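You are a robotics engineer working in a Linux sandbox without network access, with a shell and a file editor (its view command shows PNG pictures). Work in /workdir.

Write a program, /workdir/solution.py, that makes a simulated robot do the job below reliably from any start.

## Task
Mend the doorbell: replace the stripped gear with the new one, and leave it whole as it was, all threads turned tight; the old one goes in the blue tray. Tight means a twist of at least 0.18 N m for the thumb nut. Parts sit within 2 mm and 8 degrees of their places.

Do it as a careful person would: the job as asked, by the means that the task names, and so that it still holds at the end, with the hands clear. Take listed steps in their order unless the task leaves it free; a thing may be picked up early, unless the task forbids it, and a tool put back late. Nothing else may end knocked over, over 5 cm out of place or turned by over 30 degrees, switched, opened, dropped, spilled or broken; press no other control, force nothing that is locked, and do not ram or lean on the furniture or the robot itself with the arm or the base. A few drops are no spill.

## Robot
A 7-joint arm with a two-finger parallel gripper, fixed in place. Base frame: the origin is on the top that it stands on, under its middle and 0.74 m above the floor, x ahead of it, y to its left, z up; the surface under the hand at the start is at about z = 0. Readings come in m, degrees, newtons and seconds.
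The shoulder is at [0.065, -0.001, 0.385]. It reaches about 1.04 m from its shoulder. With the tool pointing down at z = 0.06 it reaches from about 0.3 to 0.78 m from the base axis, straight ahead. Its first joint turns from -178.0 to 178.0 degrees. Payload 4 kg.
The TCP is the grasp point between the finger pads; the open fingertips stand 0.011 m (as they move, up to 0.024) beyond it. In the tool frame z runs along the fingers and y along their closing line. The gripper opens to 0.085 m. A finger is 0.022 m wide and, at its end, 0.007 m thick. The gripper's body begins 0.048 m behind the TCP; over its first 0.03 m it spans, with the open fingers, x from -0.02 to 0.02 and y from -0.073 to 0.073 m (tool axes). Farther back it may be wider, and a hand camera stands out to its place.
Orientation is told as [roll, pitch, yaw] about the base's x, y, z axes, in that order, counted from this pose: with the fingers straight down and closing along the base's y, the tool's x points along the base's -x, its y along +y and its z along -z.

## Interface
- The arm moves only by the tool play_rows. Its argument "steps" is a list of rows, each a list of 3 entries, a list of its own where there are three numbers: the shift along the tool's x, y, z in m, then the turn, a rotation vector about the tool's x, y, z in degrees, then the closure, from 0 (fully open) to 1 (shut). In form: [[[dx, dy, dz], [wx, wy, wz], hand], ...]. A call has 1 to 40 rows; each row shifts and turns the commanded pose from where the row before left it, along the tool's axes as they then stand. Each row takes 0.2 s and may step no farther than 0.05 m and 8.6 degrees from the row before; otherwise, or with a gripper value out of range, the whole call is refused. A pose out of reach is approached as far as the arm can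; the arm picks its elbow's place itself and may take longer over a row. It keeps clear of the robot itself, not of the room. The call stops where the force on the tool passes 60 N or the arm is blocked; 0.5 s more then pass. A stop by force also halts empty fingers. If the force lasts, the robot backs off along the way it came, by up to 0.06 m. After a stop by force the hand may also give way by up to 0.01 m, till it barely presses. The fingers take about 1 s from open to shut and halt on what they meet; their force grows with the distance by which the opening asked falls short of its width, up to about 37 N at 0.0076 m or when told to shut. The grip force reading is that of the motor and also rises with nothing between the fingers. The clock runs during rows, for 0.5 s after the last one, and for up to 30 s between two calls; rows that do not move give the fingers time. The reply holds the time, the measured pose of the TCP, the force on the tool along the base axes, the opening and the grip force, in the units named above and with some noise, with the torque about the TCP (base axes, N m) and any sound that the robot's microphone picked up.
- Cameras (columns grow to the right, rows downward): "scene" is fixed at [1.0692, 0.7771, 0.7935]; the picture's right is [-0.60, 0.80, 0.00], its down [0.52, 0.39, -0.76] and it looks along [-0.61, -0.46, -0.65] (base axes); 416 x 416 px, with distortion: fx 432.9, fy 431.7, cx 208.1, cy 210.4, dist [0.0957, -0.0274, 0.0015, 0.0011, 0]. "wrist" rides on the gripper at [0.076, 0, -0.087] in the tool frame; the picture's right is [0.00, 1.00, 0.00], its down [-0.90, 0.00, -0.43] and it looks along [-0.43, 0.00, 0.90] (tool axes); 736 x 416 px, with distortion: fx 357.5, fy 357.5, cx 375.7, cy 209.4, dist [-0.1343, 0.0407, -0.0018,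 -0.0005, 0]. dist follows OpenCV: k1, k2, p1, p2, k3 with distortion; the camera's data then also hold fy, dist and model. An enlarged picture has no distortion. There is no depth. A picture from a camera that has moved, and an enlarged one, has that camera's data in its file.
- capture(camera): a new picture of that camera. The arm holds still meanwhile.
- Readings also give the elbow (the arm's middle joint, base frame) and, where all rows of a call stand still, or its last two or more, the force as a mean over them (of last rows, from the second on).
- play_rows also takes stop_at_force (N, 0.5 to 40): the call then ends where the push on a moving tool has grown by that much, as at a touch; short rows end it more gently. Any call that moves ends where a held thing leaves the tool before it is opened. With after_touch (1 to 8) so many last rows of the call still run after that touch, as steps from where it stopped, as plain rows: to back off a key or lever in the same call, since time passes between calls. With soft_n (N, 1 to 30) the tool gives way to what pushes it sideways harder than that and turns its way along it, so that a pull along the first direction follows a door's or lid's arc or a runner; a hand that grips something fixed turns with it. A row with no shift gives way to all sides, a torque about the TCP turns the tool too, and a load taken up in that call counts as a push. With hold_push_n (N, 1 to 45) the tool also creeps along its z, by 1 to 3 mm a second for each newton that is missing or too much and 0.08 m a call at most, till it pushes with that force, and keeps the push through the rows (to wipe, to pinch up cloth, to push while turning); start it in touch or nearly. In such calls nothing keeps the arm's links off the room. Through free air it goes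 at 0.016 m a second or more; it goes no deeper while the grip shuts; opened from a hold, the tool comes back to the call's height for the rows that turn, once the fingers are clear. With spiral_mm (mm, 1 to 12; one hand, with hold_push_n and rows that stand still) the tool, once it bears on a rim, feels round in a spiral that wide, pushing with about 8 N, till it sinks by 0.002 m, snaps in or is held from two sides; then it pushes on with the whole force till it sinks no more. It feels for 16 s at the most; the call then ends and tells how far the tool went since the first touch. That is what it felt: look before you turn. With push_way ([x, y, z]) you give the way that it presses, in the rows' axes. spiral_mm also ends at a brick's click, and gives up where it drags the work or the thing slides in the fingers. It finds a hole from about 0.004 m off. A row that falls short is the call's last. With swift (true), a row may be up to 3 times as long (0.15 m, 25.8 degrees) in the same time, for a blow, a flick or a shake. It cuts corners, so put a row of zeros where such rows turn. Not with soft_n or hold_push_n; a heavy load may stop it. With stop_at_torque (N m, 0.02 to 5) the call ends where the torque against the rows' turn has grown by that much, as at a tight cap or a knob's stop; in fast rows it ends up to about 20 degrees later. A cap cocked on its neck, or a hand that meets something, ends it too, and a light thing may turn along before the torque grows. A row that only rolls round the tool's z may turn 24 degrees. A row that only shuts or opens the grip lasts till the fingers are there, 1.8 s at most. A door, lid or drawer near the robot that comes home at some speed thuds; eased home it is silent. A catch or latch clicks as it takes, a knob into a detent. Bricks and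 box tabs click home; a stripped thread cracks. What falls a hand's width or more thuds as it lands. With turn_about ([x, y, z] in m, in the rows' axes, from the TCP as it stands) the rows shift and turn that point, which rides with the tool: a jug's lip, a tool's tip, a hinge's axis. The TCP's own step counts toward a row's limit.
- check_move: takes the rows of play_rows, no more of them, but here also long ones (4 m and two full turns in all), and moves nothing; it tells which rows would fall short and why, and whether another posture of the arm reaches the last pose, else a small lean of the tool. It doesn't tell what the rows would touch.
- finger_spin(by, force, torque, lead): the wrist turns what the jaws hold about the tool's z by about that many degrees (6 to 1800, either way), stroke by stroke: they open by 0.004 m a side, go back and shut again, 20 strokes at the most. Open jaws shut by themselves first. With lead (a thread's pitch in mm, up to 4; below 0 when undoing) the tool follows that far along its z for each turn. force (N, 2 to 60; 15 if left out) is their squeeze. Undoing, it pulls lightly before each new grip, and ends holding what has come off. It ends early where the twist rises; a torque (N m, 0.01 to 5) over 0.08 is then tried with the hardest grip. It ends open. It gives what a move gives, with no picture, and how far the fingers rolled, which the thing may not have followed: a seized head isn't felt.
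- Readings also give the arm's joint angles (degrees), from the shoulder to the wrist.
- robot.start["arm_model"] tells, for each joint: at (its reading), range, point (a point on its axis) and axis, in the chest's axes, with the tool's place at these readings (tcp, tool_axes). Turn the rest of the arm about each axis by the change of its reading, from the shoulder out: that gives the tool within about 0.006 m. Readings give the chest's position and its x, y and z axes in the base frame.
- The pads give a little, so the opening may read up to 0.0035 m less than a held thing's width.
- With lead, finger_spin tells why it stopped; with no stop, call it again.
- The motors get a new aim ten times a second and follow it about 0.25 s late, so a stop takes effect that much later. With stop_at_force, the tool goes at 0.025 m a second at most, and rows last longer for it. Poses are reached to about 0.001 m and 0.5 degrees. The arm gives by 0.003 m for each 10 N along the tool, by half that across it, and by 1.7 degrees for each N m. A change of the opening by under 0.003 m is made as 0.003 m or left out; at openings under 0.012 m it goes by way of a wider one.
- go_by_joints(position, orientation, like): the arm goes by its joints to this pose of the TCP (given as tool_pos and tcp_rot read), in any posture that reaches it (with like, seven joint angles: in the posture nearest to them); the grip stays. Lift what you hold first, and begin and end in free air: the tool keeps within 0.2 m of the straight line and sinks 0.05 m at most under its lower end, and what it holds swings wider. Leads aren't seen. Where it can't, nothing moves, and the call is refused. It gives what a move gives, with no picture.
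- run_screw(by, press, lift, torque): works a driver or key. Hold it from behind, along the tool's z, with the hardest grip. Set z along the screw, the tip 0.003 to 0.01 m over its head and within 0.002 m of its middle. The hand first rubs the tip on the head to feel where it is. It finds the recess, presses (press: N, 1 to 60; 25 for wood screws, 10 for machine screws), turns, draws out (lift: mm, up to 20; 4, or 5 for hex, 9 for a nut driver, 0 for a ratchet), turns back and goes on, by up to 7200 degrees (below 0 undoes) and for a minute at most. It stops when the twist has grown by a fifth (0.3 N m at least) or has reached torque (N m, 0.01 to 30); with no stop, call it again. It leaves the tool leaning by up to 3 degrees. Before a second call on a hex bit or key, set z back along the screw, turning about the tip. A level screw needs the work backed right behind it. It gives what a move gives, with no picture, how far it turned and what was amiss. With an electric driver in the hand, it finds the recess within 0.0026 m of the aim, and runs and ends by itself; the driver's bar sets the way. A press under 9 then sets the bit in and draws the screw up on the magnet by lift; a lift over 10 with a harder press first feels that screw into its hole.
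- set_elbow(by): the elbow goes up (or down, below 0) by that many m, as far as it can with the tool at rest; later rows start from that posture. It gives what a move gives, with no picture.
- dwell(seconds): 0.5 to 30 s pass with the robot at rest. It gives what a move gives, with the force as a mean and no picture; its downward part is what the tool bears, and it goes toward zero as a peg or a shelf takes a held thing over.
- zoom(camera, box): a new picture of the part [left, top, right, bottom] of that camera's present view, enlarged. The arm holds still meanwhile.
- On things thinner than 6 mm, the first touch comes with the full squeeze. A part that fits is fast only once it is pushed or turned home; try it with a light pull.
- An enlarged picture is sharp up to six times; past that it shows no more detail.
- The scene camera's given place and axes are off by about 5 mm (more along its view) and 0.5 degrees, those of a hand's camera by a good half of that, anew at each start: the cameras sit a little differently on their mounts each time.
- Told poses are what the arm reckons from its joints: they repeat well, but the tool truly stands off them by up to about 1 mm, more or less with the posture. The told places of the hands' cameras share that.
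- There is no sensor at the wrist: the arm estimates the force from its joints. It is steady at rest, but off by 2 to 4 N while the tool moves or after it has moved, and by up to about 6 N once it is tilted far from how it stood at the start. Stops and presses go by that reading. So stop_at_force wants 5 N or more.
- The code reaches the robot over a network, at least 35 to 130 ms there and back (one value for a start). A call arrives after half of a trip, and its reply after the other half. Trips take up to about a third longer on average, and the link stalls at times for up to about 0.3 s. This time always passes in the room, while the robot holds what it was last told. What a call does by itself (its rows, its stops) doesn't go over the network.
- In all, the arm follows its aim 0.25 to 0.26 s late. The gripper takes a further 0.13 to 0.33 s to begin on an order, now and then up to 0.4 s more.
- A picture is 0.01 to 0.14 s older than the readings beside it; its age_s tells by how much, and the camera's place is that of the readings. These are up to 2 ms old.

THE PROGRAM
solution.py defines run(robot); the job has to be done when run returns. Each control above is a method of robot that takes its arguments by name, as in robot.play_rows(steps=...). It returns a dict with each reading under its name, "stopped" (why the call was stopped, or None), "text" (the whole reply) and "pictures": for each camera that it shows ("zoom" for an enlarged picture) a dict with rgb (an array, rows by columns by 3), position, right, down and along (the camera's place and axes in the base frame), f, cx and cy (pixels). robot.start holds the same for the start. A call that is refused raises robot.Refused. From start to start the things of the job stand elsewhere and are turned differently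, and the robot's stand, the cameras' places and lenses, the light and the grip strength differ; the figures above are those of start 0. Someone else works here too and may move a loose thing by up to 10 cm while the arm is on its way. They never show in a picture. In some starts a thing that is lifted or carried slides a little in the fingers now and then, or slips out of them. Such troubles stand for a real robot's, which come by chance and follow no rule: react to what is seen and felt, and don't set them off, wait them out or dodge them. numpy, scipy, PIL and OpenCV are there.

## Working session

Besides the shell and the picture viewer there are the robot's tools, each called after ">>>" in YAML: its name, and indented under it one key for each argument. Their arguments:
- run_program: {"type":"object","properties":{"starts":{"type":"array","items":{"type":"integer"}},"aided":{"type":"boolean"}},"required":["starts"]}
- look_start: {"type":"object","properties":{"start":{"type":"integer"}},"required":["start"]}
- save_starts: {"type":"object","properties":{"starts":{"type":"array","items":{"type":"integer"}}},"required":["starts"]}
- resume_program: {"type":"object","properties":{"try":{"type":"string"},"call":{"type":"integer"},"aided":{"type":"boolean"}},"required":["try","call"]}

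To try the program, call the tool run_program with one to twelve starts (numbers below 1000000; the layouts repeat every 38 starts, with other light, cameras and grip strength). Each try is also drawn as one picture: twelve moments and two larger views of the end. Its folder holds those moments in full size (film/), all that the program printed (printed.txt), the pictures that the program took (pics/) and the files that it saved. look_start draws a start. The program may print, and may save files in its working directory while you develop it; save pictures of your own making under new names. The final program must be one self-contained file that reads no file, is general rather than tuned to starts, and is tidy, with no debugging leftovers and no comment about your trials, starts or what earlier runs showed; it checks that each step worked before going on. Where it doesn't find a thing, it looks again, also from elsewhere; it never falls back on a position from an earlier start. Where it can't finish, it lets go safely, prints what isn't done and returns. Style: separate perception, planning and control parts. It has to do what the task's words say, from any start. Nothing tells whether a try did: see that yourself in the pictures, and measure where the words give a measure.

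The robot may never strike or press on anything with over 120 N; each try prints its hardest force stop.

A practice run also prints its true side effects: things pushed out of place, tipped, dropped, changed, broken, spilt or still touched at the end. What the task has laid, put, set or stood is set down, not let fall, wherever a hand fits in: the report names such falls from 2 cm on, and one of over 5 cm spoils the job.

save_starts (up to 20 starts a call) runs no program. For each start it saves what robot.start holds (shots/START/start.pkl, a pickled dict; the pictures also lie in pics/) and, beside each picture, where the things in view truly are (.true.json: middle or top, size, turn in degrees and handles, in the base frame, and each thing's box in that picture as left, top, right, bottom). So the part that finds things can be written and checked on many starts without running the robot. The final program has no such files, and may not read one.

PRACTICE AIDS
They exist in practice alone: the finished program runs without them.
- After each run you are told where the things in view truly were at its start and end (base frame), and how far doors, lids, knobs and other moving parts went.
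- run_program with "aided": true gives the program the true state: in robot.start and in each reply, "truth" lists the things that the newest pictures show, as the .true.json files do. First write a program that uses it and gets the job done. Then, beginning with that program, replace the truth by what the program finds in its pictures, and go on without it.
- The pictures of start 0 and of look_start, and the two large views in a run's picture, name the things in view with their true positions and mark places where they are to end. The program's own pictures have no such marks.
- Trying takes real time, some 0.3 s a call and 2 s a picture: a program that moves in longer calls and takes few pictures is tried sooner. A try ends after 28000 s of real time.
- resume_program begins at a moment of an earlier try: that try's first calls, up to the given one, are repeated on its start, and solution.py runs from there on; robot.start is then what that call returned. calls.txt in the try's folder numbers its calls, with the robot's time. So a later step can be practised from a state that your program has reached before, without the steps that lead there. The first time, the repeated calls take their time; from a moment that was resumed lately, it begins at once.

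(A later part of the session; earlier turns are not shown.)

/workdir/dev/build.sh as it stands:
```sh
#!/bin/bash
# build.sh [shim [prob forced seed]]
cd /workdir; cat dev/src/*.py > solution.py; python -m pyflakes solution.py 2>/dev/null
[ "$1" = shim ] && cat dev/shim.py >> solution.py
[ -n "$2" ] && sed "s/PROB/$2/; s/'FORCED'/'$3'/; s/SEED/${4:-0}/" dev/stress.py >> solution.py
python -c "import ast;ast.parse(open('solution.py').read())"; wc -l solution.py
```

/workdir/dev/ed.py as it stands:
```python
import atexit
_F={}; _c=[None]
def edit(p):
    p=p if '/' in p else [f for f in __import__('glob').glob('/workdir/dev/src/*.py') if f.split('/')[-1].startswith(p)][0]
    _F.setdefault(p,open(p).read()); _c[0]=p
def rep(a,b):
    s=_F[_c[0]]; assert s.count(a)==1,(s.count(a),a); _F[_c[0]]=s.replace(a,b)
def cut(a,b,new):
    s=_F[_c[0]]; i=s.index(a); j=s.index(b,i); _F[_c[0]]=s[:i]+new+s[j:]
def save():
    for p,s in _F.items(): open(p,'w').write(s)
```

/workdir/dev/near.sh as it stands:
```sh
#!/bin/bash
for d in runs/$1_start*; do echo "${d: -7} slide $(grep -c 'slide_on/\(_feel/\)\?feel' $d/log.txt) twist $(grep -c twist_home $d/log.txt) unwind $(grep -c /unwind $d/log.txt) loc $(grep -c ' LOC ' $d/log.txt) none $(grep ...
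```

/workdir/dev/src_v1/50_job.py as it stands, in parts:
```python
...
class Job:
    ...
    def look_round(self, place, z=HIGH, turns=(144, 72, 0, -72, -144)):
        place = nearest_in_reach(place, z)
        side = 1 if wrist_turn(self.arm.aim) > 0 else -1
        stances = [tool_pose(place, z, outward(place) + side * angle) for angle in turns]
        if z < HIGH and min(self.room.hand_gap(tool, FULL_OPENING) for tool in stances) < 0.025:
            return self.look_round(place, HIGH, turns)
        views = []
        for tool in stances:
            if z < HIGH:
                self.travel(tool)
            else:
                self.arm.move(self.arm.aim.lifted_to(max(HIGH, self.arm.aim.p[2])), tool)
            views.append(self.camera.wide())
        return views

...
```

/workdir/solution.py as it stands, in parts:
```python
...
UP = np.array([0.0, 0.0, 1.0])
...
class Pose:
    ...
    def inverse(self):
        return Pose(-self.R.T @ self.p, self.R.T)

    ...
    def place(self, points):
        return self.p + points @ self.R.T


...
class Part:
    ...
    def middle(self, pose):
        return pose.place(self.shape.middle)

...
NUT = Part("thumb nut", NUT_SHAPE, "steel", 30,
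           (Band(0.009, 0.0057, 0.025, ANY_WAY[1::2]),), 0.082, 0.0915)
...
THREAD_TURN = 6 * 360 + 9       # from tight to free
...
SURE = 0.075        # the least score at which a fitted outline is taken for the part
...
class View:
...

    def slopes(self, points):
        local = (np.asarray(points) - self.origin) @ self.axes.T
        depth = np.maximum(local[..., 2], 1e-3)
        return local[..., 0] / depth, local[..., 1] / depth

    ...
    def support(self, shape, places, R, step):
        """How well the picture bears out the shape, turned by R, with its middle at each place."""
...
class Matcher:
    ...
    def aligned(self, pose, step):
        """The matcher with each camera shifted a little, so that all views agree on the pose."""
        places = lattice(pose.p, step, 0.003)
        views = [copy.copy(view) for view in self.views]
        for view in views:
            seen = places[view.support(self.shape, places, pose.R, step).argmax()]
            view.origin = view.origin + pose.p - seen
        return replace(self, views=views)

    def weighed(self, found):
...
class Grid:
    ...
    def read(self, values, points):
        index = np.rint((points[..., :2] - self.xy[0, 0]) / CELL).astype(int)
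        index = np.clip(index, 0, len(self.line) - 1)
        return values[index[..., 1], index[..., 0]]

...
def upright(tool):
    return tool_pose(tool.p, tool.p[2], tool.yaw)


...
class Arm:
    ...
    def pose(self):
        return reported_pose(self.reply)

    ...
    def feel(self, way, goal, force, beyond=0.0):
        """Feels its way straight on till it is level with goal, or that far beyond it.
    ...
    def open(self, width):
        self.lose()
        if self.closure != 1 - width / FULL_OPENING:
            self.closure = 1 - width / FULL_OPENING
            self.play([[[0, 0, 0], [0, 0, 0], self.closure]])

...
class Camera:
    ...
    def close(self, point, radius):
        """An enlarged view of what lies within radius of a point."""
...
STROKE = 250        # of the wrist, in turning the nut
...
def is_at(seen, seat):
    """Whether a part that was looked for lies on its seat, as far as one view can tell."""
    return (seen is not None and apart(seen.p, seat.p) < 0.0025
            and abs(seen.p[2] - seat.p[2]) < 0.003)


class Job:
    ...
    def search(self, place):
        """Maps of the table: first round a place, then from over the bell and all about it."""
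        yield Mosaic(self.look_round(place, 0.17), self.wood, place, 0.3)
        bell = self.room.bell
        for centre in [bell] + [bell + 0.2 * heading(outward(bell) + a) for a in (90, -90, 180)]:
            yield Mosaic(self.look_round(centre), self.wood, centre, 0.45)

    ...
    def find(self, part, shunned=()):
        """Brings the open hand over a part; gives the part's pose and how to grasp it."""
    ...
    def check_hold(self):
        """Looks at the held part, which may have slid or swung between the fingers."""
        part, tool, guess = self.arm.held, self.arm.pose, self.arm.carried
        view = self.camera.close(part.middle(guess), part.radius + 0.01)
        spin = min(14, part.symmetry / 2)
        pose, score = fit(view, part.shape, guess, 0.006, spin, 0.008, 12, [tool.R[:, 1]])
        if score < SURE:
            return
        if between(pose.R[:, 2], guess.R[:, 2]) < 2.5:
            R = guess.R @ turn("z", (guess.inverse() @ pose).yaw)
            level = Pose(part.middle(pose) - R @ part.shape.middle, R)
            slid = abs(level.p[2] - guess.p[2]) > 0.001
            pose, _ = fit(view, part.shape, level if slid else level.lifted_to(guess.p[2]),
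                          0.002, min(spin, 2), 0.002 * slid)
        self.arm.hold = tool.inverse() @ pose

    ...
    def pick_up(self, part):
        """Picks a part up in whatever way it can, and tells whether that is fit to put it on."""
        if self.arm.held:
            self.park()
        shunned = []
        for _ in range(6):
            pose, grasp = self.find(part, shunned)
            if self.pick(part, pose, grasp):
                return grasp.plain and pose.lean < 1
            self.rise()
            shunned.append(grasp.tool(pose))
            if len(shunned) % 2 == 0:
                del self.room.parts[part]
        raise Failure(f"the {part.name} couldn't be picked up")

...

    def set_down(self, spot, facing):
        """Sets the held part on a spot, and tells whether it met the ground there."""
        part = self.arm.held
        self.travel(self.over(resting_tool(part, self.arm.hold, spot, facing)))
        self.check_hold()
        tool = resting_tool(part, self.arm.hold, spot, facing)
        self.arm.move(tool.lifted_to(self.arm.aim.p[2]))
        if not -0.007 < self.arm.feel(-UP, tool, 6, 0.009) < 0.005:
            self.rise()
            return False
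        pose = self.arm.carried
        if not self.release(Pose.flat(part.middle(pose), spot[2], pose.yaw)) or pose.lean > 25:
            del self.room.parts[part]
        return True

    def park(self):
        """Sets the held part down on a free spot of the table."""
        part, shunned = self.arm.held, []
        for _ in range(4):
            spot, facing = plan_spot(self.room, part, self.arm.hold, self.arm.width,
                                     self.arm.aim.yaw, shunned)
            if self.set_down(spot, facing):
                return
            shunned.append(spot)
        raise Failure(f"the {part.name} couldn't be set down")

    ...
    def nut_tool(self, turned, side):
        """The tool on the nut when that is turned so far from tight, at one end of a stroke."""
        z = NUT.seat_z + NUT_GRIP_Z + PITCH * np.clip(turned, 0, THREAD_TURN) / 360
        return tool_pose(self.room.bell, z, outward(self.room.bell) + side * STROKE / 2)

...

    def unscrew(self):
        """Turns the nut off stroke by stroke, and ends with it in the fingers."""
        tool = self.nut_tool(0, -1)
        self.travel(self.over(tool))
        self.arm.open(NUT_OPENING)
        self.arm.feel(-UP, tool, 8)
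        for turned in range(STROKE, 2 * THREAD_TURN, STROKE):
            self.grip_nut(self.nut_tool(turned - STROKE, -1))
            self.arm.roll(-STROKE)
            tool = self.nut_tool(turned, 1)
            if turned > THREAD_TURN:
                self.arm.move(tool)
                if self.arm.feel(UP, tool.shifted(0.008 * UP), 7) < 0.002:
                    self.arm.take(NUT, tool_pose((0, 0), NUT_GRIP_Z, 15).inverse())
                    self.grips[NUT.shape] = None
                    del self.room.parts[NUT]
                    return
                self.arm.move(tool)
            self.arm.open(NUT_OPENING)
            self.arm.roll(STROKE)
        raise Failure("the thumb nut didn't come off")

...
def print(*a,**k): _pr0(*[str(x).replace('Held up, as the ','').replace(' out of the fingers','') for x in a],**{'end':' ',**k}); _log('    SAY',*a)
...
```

View /workdir/dev/a.png

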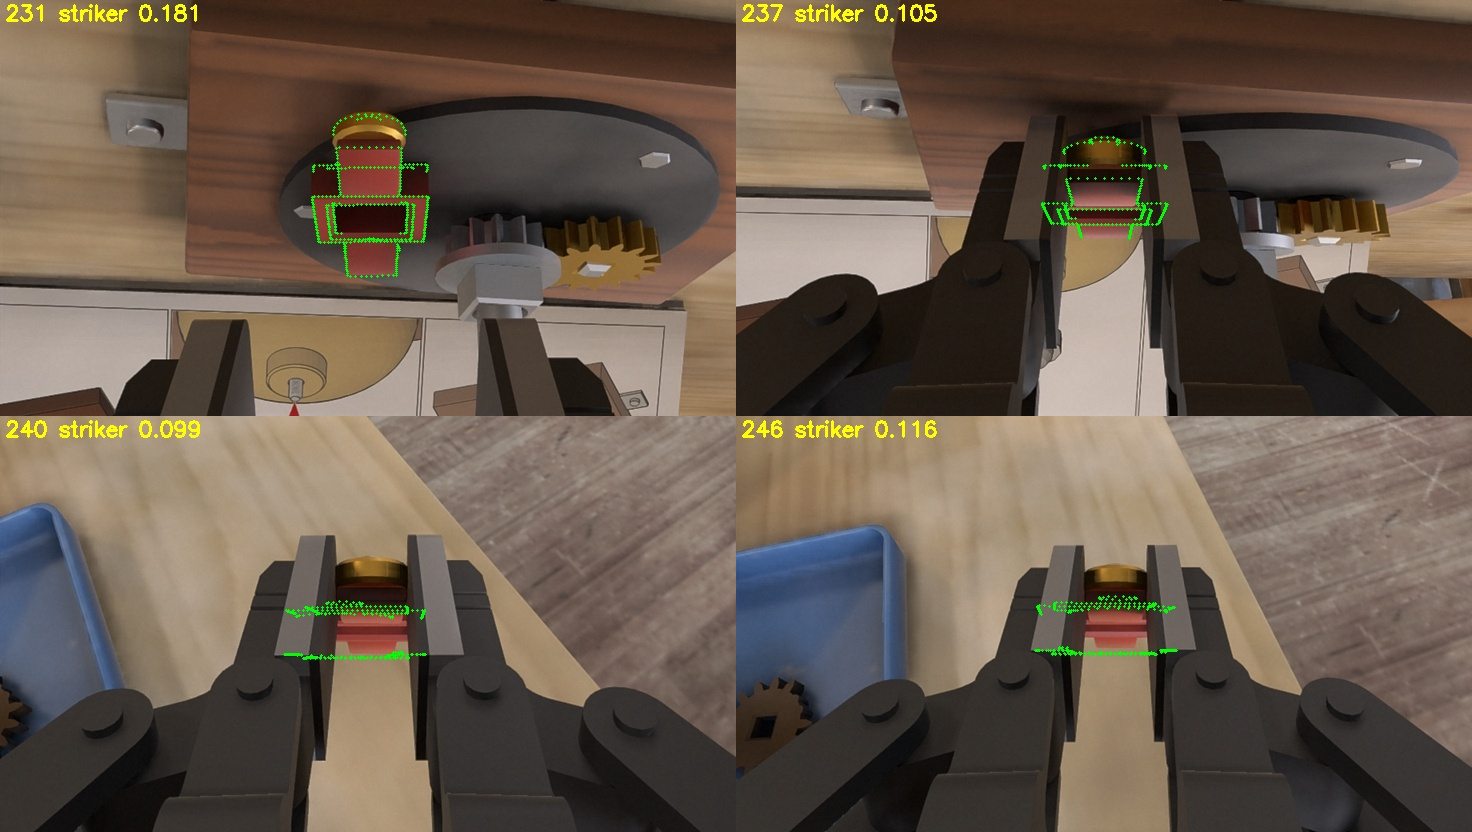

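```bash
cd /workdir && cat > /tmp/e.py <<'EOF'
exec(open('/workdir/dev/ed.py').read())
edit('20')
rep('''    def slopes(self, points):
''','''    def moved(self, motion):
        """The same picture, with the camera and all that it shows moved as one."""
        view = copy.copy(self)
        view.origin, view.axes = motion.place(self.origin), self.axes @ motion.R.T
        return view

    def slopes(self, points):
''')
rep('''        views = [copy.copy(view) for view in self.views]
        for view in views:
            seen = places[view.support(self.shape, places, pose.R, step).argmax()]
            view.origin = view.origin + pose.p - seen
        return replace(self, views=views)
''','''        views = []
        for view in self.views:
            seen = places[view.support(self.shape, places, pose.R, step).argmax()]
            views.append(view.moved(Pose(pose.p - seen, np.eye(3))))
        return replace(self, views=views)
''')
save()
edit('50')
rep('''        part, tool, guess = self.arm.held, self.arm.pose, self.arm.carried
        view = self.camera.close(part.middle(guess), part.radius + 0.01)
''','''        part, tool = self.arm.held, upright(self.arm.pose)
        view = self.camera.close(part.middle(self.arm.carried), part.radius + 0.01)
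        view, guess = view.moved(tool @ self.arm.pose.inverse()), tool @ self.arm.hold
''')
rep('''        if score < SURE:
            return
        if between''','''        if score < SURE or math.dist(part.middle(pose), part.middle(guess)) > 0.014:
            return
        if between''')
rep('''            pose, grasp = self.find(part, shunned)
''','''            pose, grasp = self.find(part, shunned)
            if part is NUT and is_at(pose, self.seats[NUT.shape]):      # caught on the thread
                self.unscrew(THREAD_TURN)
                return True
''')
rep('''    def set_down(self, spot, facing):
        """Sets the held part on a spot, and tells whether it met the ground there."""
''','''    def set_down(self, spot, facing, leeway=0.005):
        """Sets the held part on a spot, and tells whether it met the ground about there."""
''')
rep('''        if not -0.007 < self.arm.feel(-UP, tool, 6, 0.009) < 0.005:
''','''        if not -leeway - 0.002 < self.arm.feel(-UP, tool, 6, leeway + 0.004) < leeway:
''')
rep('''        """Sets the held part down on a free spot of the table."""
        part, shunned = self.arm.held, []
        for _ in range(4):
''','''        """Sets the held part down on a free spot, going more by touch where that fails."""
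        part, shunned = self.arm.held, []
        for leeway in (0.005, 0.008, 0.02, 0.05):
''')
rep('''            if self.set_down(spot, facing):
                return
            shunned''','''            if self.set_down(spot, facing, leeway):
                return
            shunned''')
rep('''    def unscrew(self):
        """Turns the nut off stroke by stroke, and ends with it in the fingers."""
        tool = self.nut_tool(0, -1)
''','''    def unscrew(self, start=0):
        """Turns the nut off from so far out, stroke by stroke, and ends with it in the fingers."""
        tool = self.nut_tool(start, -1)
''')
rep('''        for turned in range(STROKE, 2 * THREAD_TURN, STROKE):''','''        for turned in range(start + STROKE, 2 * THREAD_TURN, STROKE):''')
save()
EOF
python /tmp/e.py && dev/build.sh && awk 'length>100' solution.py; dev/build.sh shim 0.12 0 7
grep -h -B1 "check_hold/close" runs/05[049]_*/log.txt | head -0; cat runs/05[049]_*/log.txt | grep -A1 "check_hold/close" | grep FIT | python -c "
import sys,re,numpy as np
d=[(np.linalg.norm([float(x) for x in re.search(r' d \[([^\]]*)\]',l).group(1).split()]),l.strip()[:170]) for l in sys.stdin]
d.sort(reverse=True); print(len(d)); [print(round(a,1),b) for a,b in d[:14]]"
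```

```text
1953 solution.py
2044 solution.py
176
18.7 FIT striker [0.4609 0.0388 0.1072] yaw 91.4 lean 71.7 score 0.099 d [  0.2 -10.   15.8] cpu 1.0 ERR [  1.  -11.5  17.8] yaw -12.6 truetilt 79
16.5 FIT striker [0.4367 0.0747 0.1047] yaw 137.6 lean 71.8 score 0.118 d [ 2.  -5.  15.6] cpu 0.9 ERR [  6.6 -16.   33.3] yaw 15.6 truetilt 78
7.5 FIT striker [ 0.637  -0.2018  0.0849] yaw 10.5 lean 77.2 score 0.078 d [ 0.4 -1.1 -7.4] cpu 1.1 ERR [ 0.8 -1.5 -7. ] yaw -37.5 truetilt 90
6.8 FIT striker [ 0.5673 -0.0325  0.0916] yaw -49.2 lean 72.2 score 0.156 d [-4.4 -4.8  1.9] cpu 0.9 ERR [-16.7   6.9  30.2] yaw -34.2 truetilt 78
4.0 FIT gear [0.3185 0.0226 0.0538] yaw 30.9 lean 1.0 score 0.213 d [0.4 1.  3.9] cpu 0.6 ERR [-0.5  0.7 -1.3] yaw 0.9 truetilt 1
3.6 FIT pinion [ 0.6329 -0.1985  0.1001] yaw 136.7 lean 0.1 score 0.123 d [-1.2 -0.7 -3.3] cpu 0.8 ERR [-1.1  0.6  0.6] yaw 0.7 truetilt 0
3.2 FIT striker [0.4942 0.1606 0.052 ] yaw 57.8 lean 0.3 score 0.202 d [-0.4 -1.6  2.8] cpu 0.7 ERR [-0.8  0.6 -0. ] yaw -0.2 truetilt 0
2.9 FIT pinion [0.5402 0.0309 0.0636] yaw 104.4 lean 76.7 score 0.149 d [-1.   2.  -1.9] cpu 0.6 ERR [-1.1  0.2  0.2] yaw 40.4 truetilt 75
2.8 FIT gong [0.5341 0.123  0.0545] yaw 135.2 lean 2.0 score 0.131 d [-0.4 -0.1  2.8] cpu 0.2 ERR [1.9 0.  2.5] yaw 0.2 truetilt 0
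2.3 FIT gong [0.6    0.1251 0.0536] yaw 134.5 lean 1.8 score 0.137 d [-0.2  0.   2.3] cpu 0.1 ERR [ 0.8 -0.9  2.6] yaw 0.5 truetilt 0
2.3 FIT nut [ 0.5877 -0.2813  0.0485] yaw 76.0 lean 0.9 score 0.317 d [ 0.8  0.2 -2.1] cpu 0.4 ERR [ 0.7 -0.1 -1. ] yaw 1.0 truetilt 0
2.2 FIT gong [ 0.5669 -0.1258  0.1013] yaw 135.5 lean 2.2 score 0.114 d [ 0.8  0.1 -2.1] cpu 0.1 ERR [ 0.1  1.4 -1.7] yaw 0.5 truetilt 0
2.2 FIT nut [ 0.568  -0.0586  0.1176] yaw 134.7 lean 1.0 score 0.310 d [ 1.7 -1.4 -0.3] cpu 0.4 ERR [ 0.9 -0.4 -0. ] yaw -0.3 truetilt 0
2.2 FIT nut [ 0.7268 -0.177   0.0594] yaw -54.6 lean 70.7 score 0.296 d [ 1.4  0.1 -1.7] cpu 0.4 ERR [ 1.1 -0.7 -0.5] yaw 7.4 truetilt 70
```

```bash
cd /workdir && cat runs/0[2-5]*/log.txt | grep -A1 "check_hold/close" | grep FIT | python -c "
import sys,re,numpy as np
n=lambda s:np.linalg.norm([float(x) for x in s.split()])
d=[]
for l in sys.stdin:
    a=re.search(r' d \[([^\]]*)\]',l); e=re.search(r'ERR \[([^\]]*)\]',l)
    if a and e: d.append((n(a.group(1)),n(e.group(1)),l.strip()[:170]))
d.sort(reverse=True); print(len(d)); [print(round(a,1),round(e,1),b[4:12],b[b.index('lean'):]) for a,e,b in d[:30]]"
```

```text
895
18.7 21.2 striker  lean 71.7 score 0.099 d [  0.2 -10.   15.8] cpu 1.0 ERR [  1.  -11.5  17.8] yaw -12.6 truetilt 79
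16.5 37.5 striker  lean 71.8 score 0.118 d [ 2.  -5.  15.6] cpu 0.9 ERR [  6.6 -16.   33.3] yaw 15.6 truetilt 78
12.8 5.1 gong [ 0 lean 5.8 score 0.091 d [ 8.8 -5.8  7.3] cpu 0.2 ERR [ 1.3 -3.7  3.2] yaw -0.4 truetilt 4
9.8 36.6 gong [ 0 lean 59.6 score 0.078 d [-2.7  3.   8.9] cpu 0.3 ERR [-12.3  21.2  27.2] yaw -0.3 truetilt 83
9.5 6.5 gong [ 0 lean 10.5 score 0.135 d [-9.   0.1 -2.9] cpu 0.2 ERR [-5.2  1.6 -3.6] yaw 0.3 truetilt 0
7.5 7.2 striker  lean 77.2 score 0.078 d [ 0.4 -1.1 -7.4] cpu 1.1 ERR [ 0.8 -1.5 -7. ] yaw -37.5 truetilt 90
6.8 35.2 striker  lean 72.2 score 0.156 d [-4.4 -4.8  1.9] cpu 0.9 ERR [-16.7   6.9  30.2] yaw -34.2 truetilt 78
6.3 5.7 gong [ 0 lean 61.3 score 0.095 d [ 4.2 -4.6  1. ] cpu 0.3 ERR [ 3.  -4.7 -1. ] yaw 0.4 truetilt 59
6.1 1.1 gong [ 0 lean 5.3 score 0.148 d [-1.6  4.4 -3.9] cpu 0.1 ERR [-1.1 -0.3 -0.1] yaw 0.2 truetilt 5
5.7 3.3 gong [0. lean 5.7 score 0.151 d [-3.5 -3.6 -2.7] cpu 0.2 ERR [-0.9 -2.  -2.5] yaw -0.0 truetilt 0
5.5 3.1 gong [ 0 lean 6.1 score 0.106 d [-5.2  0.1 -1.8] cpu 0.1 ERR [-2.4  1.3 -1.4] yaw -0.4 truetilt 1
5.2 5.2 gong [ 0 lean 58.0 score 0.099 d [-2.8 -3.9 -1.9] cpu 0.3 ERR [-1.5 -3.8 -3.2] yaw -0.2 truetilt 57
5.2 1.3 nut [ 0. lean 1.0 score 0.264 d [-1.8 -2.  -4.4] cpu 0.3 ERR [-1.1 -0.5 -0.5] yaw -0.3 truetilt 0
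5.1 1.7 gong [0. lean 1.4 score 0.148 d [ 0.5  0.3 -5.1] cpu 0.2 ERR [ 0.3  1.1 -1.3] yaw -0.4 truetilt 0
4.9 1.9 gong [0. lean 6.2 score 0.202 d [ 4.6 -1.  -1.3] cpu 0.1 ERR [ 1.6 -0.  -1.1] yaw 0.1 truetilt 0
4.7 0.4 pinion [ lean 0.6 score 0.116 d [-0.1 -0.3 -4.7] cpu 0.8 ERR [ 0.1  0.4 -0. ] yaw -0.3 truetilt 1
4.5 1.4 gong [ 0 lean 1.3 score 0.168 d [ 0.6  0.1 -4.5] cpu 0.2 ERR [-0.6  0.1 -1.3] yaw 0.3 truetilt 0
4.4 1.6 gear [0. lean 0.1 score 0.190 d [-0.3  0.2 -4.4] cpu 0.4 ERR [-0.8  0.6 -1.2] yaw 0.3 truetilt 0
4.3 2.0 nut [0.5 lean 0.6 score 0.301 d [-0.4 -2.1 -3.7] cpu 0.3 ERR [ 1.  -1.6 -0.8] yaw -1.2 truetilt 0
4.2 0.9 striker  lean 0.9 score 0.246 d [-0.2 -0.2 -4.2] cpu 0.9 ERR [-0.8 -0.3  0.2] yaw -0.0 truetilt 1
4.0 1.6 gear [0. lean 1.0 score 0.213 d [0.4 1.  3.9] cpu 0.6 ERR [-0.5  0.7 -1.3] yaw 0.9 truetilt 1
3.9 0.5 nut [0.5 lean 0.4 score 0.351 d [-1.7 -0.2 -3.5] cpu 0.6 ERR [-0.5 -0.2 -0.1] yaw -0.1 truetilt 0
3.8 0.9 gong [0. lean 0.5 score 0.168 d [ 0.1 -0.3 -3.8] cpu 0.2 ERR [-0.4  0.8  0.2] yaw -0.1 truetilt 0
3.6 1.4 pinion [ lean 0.1 score 0.123 d [-1.2 -0.7 -3.3] cpu 0.8 ERR [-1.1  0.6  0.6] yaw 0.7 truetilt 0
3.5 1.1 gong [0. lean 0.9 score 0.154 d [ 0.5  0.  -3.5] cpu 0.3 ERR [-0.9 -0.4 -0.5] yaw 0.1 truetilt 0
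3.4 1.5 pinion [ lean 0.7 score 0.128 d [-0.5 -0.3 -3.3] cpu 1.0 ERR [-0.4  1.4  0.1] yaw -0.0 truetilt 0
3.3 2.5 striker  lean 0.7 score 0.207 d [-1.6 -1.6 -2.4] cpu 0.7 ERR [-0.1 -1.8 -1.7] yaw 0.3 truetilt 0
3.3 2.0 nut [ 0. lean 1.2 score 0.282 d [ 2.5 -1.9 -0.9] cpu 0.3 ERR [ 1.4 -1.1 -0.8] yaw 0.7 truetilt 1
3.2 1.0 striker  lean 0.3 score 0.202 d [-0.4 -1.6  2.8] cpu 0.7 ERR [-0.8  0.6 -0. ] yaw -0.2 truetilt 0
3.2 1.0 nut [ 0. lean 0.9 score 0.248 d [-1.5 -1.1 -2.6] cpu 0.5 ERR [-0.8 -0.5 -0.2] yaw 0.2 truetilt 0
```

>>> run_program:
  starts: [256,259,261,262,263,264,265,266]
  aided: true

```text
start 256: the program ran to its end; ended at 865 s after 446 calls; force stops 0; side effects: none; picture: runs/060_start256/film.png
truly, at the start (base frame, m): new gear middle [0.546, -0.388, 0.004], turned -138.0 degrees; brass gong middle [0.495, -0.127, 0.059], turned 135.0 degrees; thumb nut middle [0.495, -0.127, 0.094], turned 135.0 degrees; scrap top [0.318, 0.021, 0.004], turned 131.0 degrees; blue tray middle [0.318, 0.021, 0.013], turned 131.0 degrees; leaflet middle [0.278, -0.226, 0.133], turned 140.0 degrees
truly, at the end (base frame, m): brass gong middle [0.496, -0.127, 0.059], turned -97.0 degrees; thumb nut middle [0.495, -0.127, 0.094], turned -19.0 degrees; stripped gear middle [0.317, 0.022, 0.008], turned -150.0 degrees; scrap top [0.318, 0.021, 0.004], turned 131.0 degrees; leaflet middle [0.278, -0.226, 0.133], turned 140.0 degrees; blue tray middle [0.318, 0.021, 0.013], turned 131.0 degrees
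new gear slipped. [N striker]striker slipped. [N gong]gong slipped. The doorbell is mended.

start 259: the program ran to its end; ended at 686 s after 357 calls; force stops 0; side effects: none; picture: runs/060_start259/film.png
truly, at the start (base frame, m): new gear middle [0.774, -0.144, 0.004], turned 177.0 degrees; brass gong middle [0.636, -0.127, 0.059], turned 135.0 degrees; thumb nut middle [0.636, -0.127, 0.094], turned 135.0 degrees; scrap top [0.46, 0.021, 0.004], turned 131.0 degrees; blue tray middle [0.46, 0.021, 0.013], turned 131.0 degrees; maple block middle [0.298, 0.289, 0.01], turned -135.0 degrees
truly, at the end (base frame, m): brass gong middle [0.637, -0.127, 0.059], turned 135.0 degrees; thumb nut middle [0.636, -0.127, 0.094], turned -137.0 degrees; stripped gear middle [0.462, 0.021, 0.008], turned -149.0 degrees; scrap top [0.46, 0.021, 0.004], turned 131.0 degrees; blue tray middle [0.46, 0.021, 0.013], turned 131.0 degrees; leaflet middle [0.405, -0.326, 0.133], turned 120.0 degrees
[N nut]thumb nut slipped. The doorbell is mended.

start 261: the program ran to its end; ended at 1050 s after 477 calls; force stops 0; side effects: none; picture: runs/060_start261/film.png
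truly, at the start (base frame, m): new gear middle [0.531, 0.478, 0.004], turned 146.0 degrees; brass gong middle [0.54, 0.36, 0.059], turned -180.0 degrees; thumb nut middle [0.54, 0.36, 0.094], turned -180.0 degrees; scrap top [0.31, 0.34, 0.004], turned 176.0 degrees; blue tray middle [0.31, 0.34, 0.013], turned 176.0 degrees; leaflet middle [0.373, 0.145, 0.133], turned 178.0 degrees; maple block middle [0.006, 0.415, 0.01], turned -90.0 degrees; walnut strip middle [0.014, 0.26, 0.01], turned -89.0 degrees
truly, at the end (base frame, m): brass gong middle [0.54, 0.36, 0.059], turned 179.0 degrees; stripped gear middle [0.31, 0.343, 0.008], turned -108.0 degrees; scrap top [0.31, 0.34, 0.004], turned 176.0 degrees; maple block middle [-0.066, 0.415, 0.01], turned -89.0 degrees; maple block middle [0.006, 0.415, 0.01], turned -90.0 degrees; maple block middle [-0.138, 0.415, 0.01], turned -90.0 degrees; maple block middle [-0.21, 0.415, 0.01], turned -89.0 degrees; walnut strip middle [-0.039, 0.26, 0.01], turned -89.0 degrees; walnut strip middle [-0.092, 0.26, 0.01], turned -89.0 degrees; walnut strip middle [0.014, 0.26, 0.01], turned -89.0 degrees; walnut strip middle [-0.145, 0.26, 0.01], turned -88.0 degrees; cherry square middle [-0.21, 0.26, 0.01], turned -91.0 degrees; blue tray middle [0.31, 0.34, 0.013], turned 176.0 degrees
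[N gear]new gear slipped. [N nut]thumb nut slipped. Stopped, as the thumb nut wasn't found within reach. Not done: screw on the thumb nut

start 262: the program ran to its end; ended at 1105 s after 512 calls; force stops 0; side effects: none; picture: runs/060_start262/film.png
truly, at the start (base frame, m): new gear middle [0.688, -0.074, 0.004], turned -66.0 degrees; brass gong middle [0.53, -0.092, 0.059], turned 135.0 degrees; thumb nut middle [0.53, -0.092, 0.094], turned 135.0 degrees; scrap top [0.354, 0.057, 0.004], turned 131.0 degrees; leaflet middle [0.267, -0.285, 0.133], turned 128.0 degrees
truly, at the end (base frame, m): brass gong middle [0.531, -0.092, 0.059], turned 135.0 degrees; thumb nut middle [0.53, -0.092, 0.094], turned -17.0 degrees; stripped gear middle [0.337, 0.113, 0.019], turned -134.0 degrees; scrap top [0.355, 0.055, 0.004], turned 131.0 degrees; blue tray middle [0.355, 0.055, 0.013], turned 131.0 degrees; leaflet middle [0.267, -0.285, 0.133], turned 128.0 degrees
stripped gear slipped. Going on, though the stripped gear wasn't found within reach. [N gear]new gear slipped. [N pinion]pinion slipped. Not done: lay in the tray the stripped gear

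start 263: the program ran to its end; ended at 638 s after 340 calls; force stops 0; side effects: none; picture: runs/060_start263/film.png
truly, at the start (base frame, m): new gear middle [0.501, 0.505, 0.004], turned 47.0 degrees; brass gong middle [0.49, 0.41, 0.059], turned -180.0 degrees; thumb nut middle [0.49, 0.41, 0.094], turned -180.0 degrees; scrap top [0.26, 0.39, 0.004], turned 176.0 degrees; maple block middle [-0.044, 0.465, 0.01], turned -90.0 degrees; maple block middle [-0.116, 0.465, 0.01], turned -89.0 degrees; walnut strip middle [-0.036, 0.31, 0.01], turned -89.0 degrees; walnut strip middle [-0.089, 0.31, 0.01], turned -89.0 degrees; maple block middle [-0.188, 0.465, 0.01], turned -90.0 degrees; walnut strip middle [-0.142, 0.31, 0.01], turned -89.0 degrees; blue tray middle [0.26, 0.39, 0.013], turned 176.0 degrees; walnut strip middle [-0.195, 0.31, 0.01], turned -88.0 degrees; maple block middle [-0.26, 0.465, 0.01], turned -89.0 degrees; cherry square middle [-0.26, 0.31, 0.01], turned -91.0 degrees
truly, at the end (base frame, m): brass gong middle [0.49, 0.41, 0.059], turned -180.0 degrees; thumb nut middle [0.49, 0.41, 0.094], turned -32.0 degrees; stripped gear middle [0.26, 0.393, 0.008], turned -107.0 degrees; scrap top [0.26, 0.39, 0.004], turned 176.0 degrees; leaflet middle [0.432, 0.13, 0.133], turned -172.0 degrees; blue tray middle [0.26, 0.39, 0.013], turned 176.0 degrees
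[L striker]striker slipped. [N pinion]pinion slipped. The doorbell is mended.

start 264: the program ran to its end; ended at 1042 s after 526 calls; force stops 0; side effects: none; picture: runs/060_start264/film.png
truly, at the start (base frame, m): new gear middle [0.701, -0.153, 0.004], turned -127.0 degrees; brass gong middle [0.566, -0.127, 0.059], turned 135.0 degrees; thumb nut middle [0.566, -0.127, 0.094], turned 135.0 degrees; scrap top [0.389, 0.021, 0.004], turned 131.0 degrees; leaflet middle [0.358, -0.281, 0.133], turned 151.0 degrees
truly, at the end (base frame, m): brass gong middle [0.566, -0.127, 0.059], turned 135.0 degrees; thumb nut middle [0.566, -0.127, 0.094], turned -18.0 degrees; stripped gear middle [0.389, 0.022, 0.008], turned -149.0 degrees; scrap top [0.389, 0.021, 0.004], turned 131.0 degrees; leaflet middle [0.358, -0.281, 0.133], turned 151.0 degrees; blue tray middle [0.389, 0.021, 0.013], turned 131.0 degrees
[N gear]stripped gear slipped. [L pinion]pinion slipped. [N striker]striker slipped. The doorbell is mended.

start 265: the program ran to its end; ended at 830 s after 401 calls; force stops 0; side effects: none; picture: runs/060_start265/film.png
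truly, at the start (base frame, m): new gear middle [0.776, -0.333, 0.004], turned 52.0 degrees; brass gong middle [0.636, -0.127, 0.059], turned 135.0 degrees; thumb nut middle [0.636, -0.127, 0.094], turned 135.0 degrees; scrap top [0.46, 0.021, 0.004], turned 131.0 degrees; leaflet middle [0.401, -0.369, 0.133], turned 151.0 degrees
truly, at the end (base frame, m): brass gong middle [0.636, -0.127, 0.059], turned 134.0 degrees; thumb nut middle [0.636, -0.127, 0.094], turned -83.0 degrees; stripped gear middle [0.461, 0.021, 0.008], turned -150.0 degrees; scrap top [0.46, 0.021, 0.004], turned 131.0 degrees; blue tray middle [0.46, 0.021, 0.013], turned 131.0 degrees; leaflet middle [0.401, -0.369, 0.133], turned 151.0 degrees
[N pinion]pinion slipped. [N striker]striker slipped. The doorbell is mended.

start 266: the program ran to its end; ended at 717 s after 362 calls; force stops 0; side effects: none; picture: runs/060_start266/film.png
truly, at the start (base frame, m): new gear middle [0.798, 0.231, 0.004], turned -127.0 degrees; brass gong middle [0.59, 0.41, 0.059], turned -180.0 degrees; thumb nut middle [0.59, 0.41, 0.094], turned -180.0 degrees; scrap top [0.36, 0.39, 0.004], turned 176.0 degrees; leaflet middle [0.495, 0.161, 0.133], turned 176.0 degrees
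truly, at the end (base frame, m): brass gong middle [0.59, 0.411, 0.059], turned -178.0 degrees; thumb nut middle [0.59, 0.41, 0.094], turned -1.0 degrees; stripped gear middle [0.36, 0.391, 0.008], turned -104.0 degrees; scrap top [0.36, 0.39, 0.004], turned 176.0 degrees; leaflet middle [0.495, 0.161, 0.133], turned 176.0 degrees; blue tray middle [0.36, 0.39, 0.013], turned 176.0 degrees
[L gong]gong slipped. [N pinion]pinion slipped. The doorbell is mended.
```

```bash
cd /workdir && dev/near.sh 060; awk '/INJECT N thumb/{f=1} f' runs/060_start261/log.txt | grep "TRUE\|LOC\|SAY\|INJ\|GRASP\|_drop" | cut -c1-170 | head -30; echo; grep -B14 -A3 "SAY Held up, as the stripped" runs/060_start262/log.txt | cut -c1-200;  awk '/SAY Held up, as the stripped/{f=1} /Going on/{f=0} f' runs/060_start262/log.txt | grep "TRUE\|LOC\|SAY\|INJ\|GRASP\|FIT\|drag" | cut -c1-170 | uniq | head -50
```

```text
tart256 slide 5 twist 3 unwind 0 loc 4 none 0 low 0 stops:  1 : the held thing left the tool; the commanded pose;
tart259 slide 5 twist 1 unwind 0 loc 1 none 0 low 0 stops: 
tart261 slide 4 twist 0 unwind 2 loc 23 none 0 low 2 stops: 
tart262 slide 5 twist 1 unwind 2 loc 16 none 13 low 0 stops:  1 : the held thing left the tool; the commanded pose;
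tart263 slide 5 twist 1 unwind 0 loc 1 none 0 low 0 stops: 
tart264 slide 5 twist 1 unwind 2 loc 6 none 0 low 0 stops: 
tart265 slide 5 twist 1 unwind 1 loc 4 none 0 low 0 stops: 
tart266 slide 5 twist 1 unwind 0 loc 2 none 0 low 0 stops: 
    INJECT N thumb nut
293 start_nut/slide_on/travel/_move/_drop steps=1 t 567.5 [0.5785, 0.3404, 0.1296] [-0.1, 0.1, -56.1] F [1.9, -0.1, 2.3] Tz -0.07 w 0.0456 j3 -23 j7 77  
        TRUE brass gong (0.54, 0.36, 0.059) 179.0 0 0.036
        TRUE thumb nut (0.865, 0.333, 0.013) -165.0 142 -0.007
294 start_nut/slide_on/travel/_move/_drop steps=1 t 569.1 [0.5785, 0.3404, 0.1296] [-0.1, 0.1, -56.1] F [1.9, 0.0, 2.3] Tz -0.07 w 0.0 j3 -23 j7 77  
        TRUE thumb nut (0.902, 0.368, 0.015) -134.0 39 -0.005
    SAY Held up, as the thumb nut slipped out of the fingers.
    LOC nut [0.5711 0.0647 0.0352] yaw 144.2 lean 101.3 score 0.019 from [0.588 0.052 0.012] cpu 8.0 ERR [-318.7 -303.8   17.8] yaw 8.2 truetilt 39
    LOC nut [0.6501 0.5503 0.0132] yaw -2.8 lean 103.2 score 0.020 from [0.651 0.541 0.012] cpu 5.5 ERR [-251.9  170.2   -4.6] yaw 11.2 truetilt 39
    LOC nut [0.3651 0.3967 0.0143] yaw -1.9 lean 84.6 score 0.014 from [0.381 0.397 0.012] cpu 8.5 ERR [-5.378e+02  1.640e+01  5.000e-01] yaw 12.1 truetilt 39
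    LOC nut [0.3958 0.5464 0.0278] yaw -0.8 lean 106.3 score 0.007 from [0.402 0.538 0.012] cpu 9.5 ERR [-506.2  166.5    9.3] yaw 13.2 truetilt 39
    LOC nut [ 0.2656 -0.0049  0.0053] yaw 11.2 lean 30.0 score 0.012 from [ 0.272 -0.009  0.012] cpu 9.5 ERR [-630.2 -372.     1.1] yaw -4.8 truetilt 39
    LOC nut [0.4832 0.0459 0.0367] yaw -1.6 lean 85.2 score 0.027 from [0.494 0.027 0.012] cpu 8.7 ERR [-419.2 -334.5   22.8] yaw 12.4 truetilt 39
    LOC nut [0.3685 0.5504 0.0167] yaw 0.9 lean 103.0 score 0.012 from [0.365 0.549 0.012] cpu 8.8 ERR [-533.5  170.3   -1.1] yaw 14.9 truetilt 39
    LOC nut [ 0.1797 -0.0019  0.0097] yaw -0.3 lean 37.3 score 0.014 from [0.188 0.009 0.012] cpu 8.3 ERR [-714.8 -369.     4.6] yaw 13.7 truetilt 39
    LOC nut [0.5733 0.211  0.0176] yaw -80.0 lean 88.0 score 0.020 from [0.59  0.199 0.012] cpu 8.7 ERR [-316.3 -157.     3. ] yaw -6.0 truetilt 39
        TRUE cherry square (-0.21, 0.26, 0.01) -91.0 0 0.0
    LOC nut [0.0921 0.5524 0.0173] yaw -0.5 lean 96.2 score 0.015 from [0.098 0.553 0.012] cpu 8.3 ERR [-809.8  172.     0.9] yaw 13.5 truetilt 39
    LOC nut [0.1625 0.1816 0.0086] yaw 42.7 lean 81.7 score 0.022 from [0.146 0.175 0.012] cpu 8.8 ERR [-751.3 -182.9   -4.6] yaw -3.3 truetilt 39
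    LOC nut [0.01   0.4422 0.0106] yaw 15.6 lean 90.0 score 0.037 from [0.032 0.433 0.012] cpu 8.6 ERR [-879.5   74.2   -4.4] yaw -0.4 truetilt 39
    LOC nut [0.2279 0.5246 0.0034] yaw 6.9 lean 74.4 score 0.018 from [0.23  0.53  0.012] cpu 8.3 ERR [-674.2  168.6   -8.2] yaw -9.1 truetilt 39
    LOC nut [0.5422 0.5887 0.0339] yaw 10.0 lean 55.6 score 0.011 from [0.551 0.584 0.012] cpu 8.6 ERR [-363.4  230.3   25.9] yaw -6.0 truetilt 39
    LOC nut [0.2112 0.0547 0.012 ] yaw -1.4 lean 80.9 score 0.030 from [0.224 0.032 0.012] cpu 8.3 ERR [-691.2 -325.6   -1. ] yaw 12.6 truetilt 39
    LOC nut [7.019e-01 5.970e-01 2.000e-04] yaw -7.2 lean 48.1 score 0.020 from [0.719 0.596 0.012] cpu 6.6 ERR [-190.8  229.1   -6.5] yaw 6.8 truetilt 39
    LOC nut [0.0395 0.6626 0.0308] yaw -164.6 lean 108.4 score 0.011 from [0.037 0.666 0.012] cpu 8.8 ERR [-874.4  294.7   11.9] yaw -0.6 truetilt 39
    LOC nut [0.554  0.6032 0.0518] yaw 27.9 lean 122.9 score 0.006 from [0.55  0.585 0.012] cpu 9.0 ERR [-345.2  225.1   30. ] yaw 11.9 truetilt 39
    LOC nut [0.6473 0.5512 0.006 ] yaw 74.3 lean 86.7 score 0.062 from [0.649 0.555 0.012] cpu 5.4 ERR [-267.2  182.7   -8.3] yaw -1.7 truetilt 39
    GRASP thumb nut lean 87 w 0.025 grip 165 plain False tilt 27 rest [60.  0.] wt 136 cpu 0.1
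    LOC nut [-0.0623  0.4401  0.0185] yaw 23.6 lean 82.5 score 0.034 from [-0.056  0.441  0.012] cpu 8.4 ERR [-952.    72.4    5.1] yaw 7.6 truetilt 39
    SAY Stopped, as the thumb nut wasn't found within reach.

148 find/travel/_move/move steps=6 t 282.7 [0.5507, -0.1112, 0.1273] [0.0, 0.0, 146.5] F [0.9, 1.5, 0.7] Tz -0.17 w 0.0493 j3 -6 j7 -26  
149 zoom pick_up/find/sight/close
    FIT gear [ 0.5505 -0.111   0.027 ] yaw -44.7 lean 0.0 score 0.202 d [ 0.2 -0.2  0. ] cpu 0.1 ERR [0.5 1.  0. ] yaw 0.3 truetilt 0
150 pick/settle/_move/move steps=1 t 283.7 [0.5507, -0.1114, 0.1273] [-0.1, 0.0, 146.5] F [0.7, 1.5, 0.6] Tz -0.17 w 0.0493 j3 -6 j7 -26  
151 pick_up/pick/_feel/feel steps=19 stop_at_forc=8 t 288.1 [0.5504, -0.1106, 0.0514] [0.0, 0.0, 146.5] F [1.5, 0.9, 1.8] Tz -0.16 w 0.0493 j3 -6 j7 -28  
152 <genexpr>/pick_up/pick/shut steps=1 t 289.9 [0.5507, -0.1115, 0.0517] [0.1, 0.0, 146.5] F [-1.4, -0.9, 0.6] Tz -0.15 w 0.0353 j3 -5 j7 -28  
        TRUE stripped gear (0.551, -0.112, 0.031) 135.0 0 0.027
153 zoom pick_up/pick/sight/close
    FIT gear [ 0.5504 -0.1106  0.027 ] yaw -44.6 lean 0.0 score 0.148 d [-0.1  0.4  0. ] cpu 0.1 ERR [-0.6  1.4  0. ] yaw 0.4 truetilt 0
154 pick_up/pick/_feel/feel steps=20 stop_at_forc=12 t 294.8 [0.5505, -0.1117, 0.1298] [-0.1, 0.0, 146.5] F [-0.3, 0.0, -2.3] Tz -0.29 w 0.0353 j3 -7 j7 -26  
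        TRUE stripped gear (0.551, -0.112, 0.109) 135.0 1 0.105
155 set_down/travel/_move/move steps=17 t 298.5 [0.3707, 0.0441, 0.0767] [0.3, 0.1, -143.9] F [0.4, -0.4, 0.2] Tz -0.16 w 0.0 j3 -5 j7 -6 STOP stopped in row 17: the held thing left the tool; the comm
        TRUE stripped gear (0.335, 0.114, 0.019) -143.0 96 -0.006
        TRUE blue tray (0.355, 0.055, 0.013) 131.0 0 0.0
    SAY Held up, as the stripped gear slipped out of the fingers.
156 persist/recover/let_go/open steps=1 t 300.1 [0.3706, 0.0441, 0.0767] [0.3, 0.1, -143.9] F [1.1, 0.1, -0.2] Tz -0.26 w 0.0299 j3 -5 j7 -5  
        TRUE stripped gear (0.337, 0.113, 0.019) -134.0 90 -0.006
157 persist/recover/_feel/feel steps=8 stop_at_forc=20 t 302.3 [0.3709, 0.0443, 0.1067] [0.3, 0.1, -143.9] F [0.5, 0.9, -0.9] Tz -0.36 w 0.0299 j3 -11 j7 -4  
    SAY Held up, as the stripped gear slipped out of the fingers.
        TRUE stripped gear (0.337, 0.113, 0.019) -134.0 90 -0.006
    LOC gear [0.3279 0.128  0.0134] yaw 42.1 lean 72.6 score 0.024 from [0.331 0.122 0.008] cpu 11.4 ERR [-6.7 12.1 -4.5] yaw -3.9 truetilt 90
    LOC gear [ 0.4879 -0.0065  0.0325] yaw 45.3 lean 70.2 score 0.017 from [ 0.49  -0.004  0.004] cpu 12.0 ERR [ 153.6 -122.2   14.9] yaw -0.7 truetilt 90
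    LOC gear [0.3285 0.13   0.0165] yaw 40.7 lean 72.6 score 0.031 from [0.329 0.122 0.008] cpu 13.6 ERR [-6.  14.1 -1.3] yaw -5.3 truetilt 90
    LOC gear [ 0.9102 -0.2179  0.0048] yaw 16.8 lean 76.3 score 0.026 from [ 0.911 -0.205  0.004] cpu 8.8 ERR [ 225.  -141.2    1.7] yaw -7.2 truetilt 0
    LOC gear [ 0.8408 -0.1594  0.0146] yaw -17.6 lean 60.4 score 0.047 from [ 0.857 -0.148  0.004] cpu 9.3 ERR [155.3 -82.9  12.6] yaw -41.6 truetilt 0
    LOC gear [ 0.1525 -0.0694  0.007 ] yaw 11.1 lean 65.7 score 0.051 from [ 0.139 -0.063  0.004] cpu 12.0 ERR [-183.6 -178.9  -10.3] yaw -34.9 truetilt 90
    LOC gear [ 0.8646 -0.1621  0.0277] yaw 48.3 lean 58.5 score 0.040 from [ 0.859 -0.15   0.004] cpu 8.6 ERR [179.  -90.5  25.8] yaw 24.3 truetilt 0
    LOC gear [ 0.909  -0.1327 -0.0072] yaw 10.1 lean 57.3 score 0.014 from [ 0.901 -0.12   0.004] cpu 8.3 ERR [223.4 -61.1  -9.1] yaw -13.9 truetilt 0
    LOC gear [ 0.8842 -0.0581 -0.0041] yaw 66.6 lean 52.7 score 0.028 from [ 0.883 -0.072  0.004] cpu 7.8 ERR [198.4  13.7  -5.7] yaw 42.6 truetilt 0
    LOC gear [ 0.6274 -0.7232 -0.0072] yaw 20.9 lean 41.8 score 0.128 from [ 0.615 -0.719  0.004] cpu 8.7 ERR [ -58.7 -651.1   -8.2] yaw -3.1 truetilt 0
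    GRASP none stripped gear
    LOC gear [ 0.1472 -0.0537  0.0359] yaw -0.2 lean 64.6 score 0.215 from [ 0.133 -0.059  0.004] cpu 12.1 ERR [-188.7 -163.2   18.6] yaw 43.8 truetilt 90
    GRASP stripped gear lean 65 w 0.0355 grip 258.75 plain False tilt 47 rest [-20.   0.] wt -56 cpu 0.1
    FIT gear [ 0.1447 -0.0539  0.0347] yaw -0.2 lean 64.6 score 0.016 d [-2.5 -0.2 -1.2] cpu 0.2 ERR [-191.2 -163.4   17.4] yaw 43.8 truetilt 90
    LOC gear [0.3283 0.1304 0.0185] yaw 43.9 lean 73.5 score 0.024 from [0.334 0.121 0.008] cpu 13.5 ERR [-6.2 14.5  0.7] yaw -2.1 truetilt 90
    LOC gear [ 0.4815 -0.0083  0.0186] yaw 43.7 lean 70.3 score 0.018 from [ 0.493 -0.002  0.004] cpu 12.7 ERR [ 147.1 -123.9    1. ] yaw -2.3 truetilt 90
```

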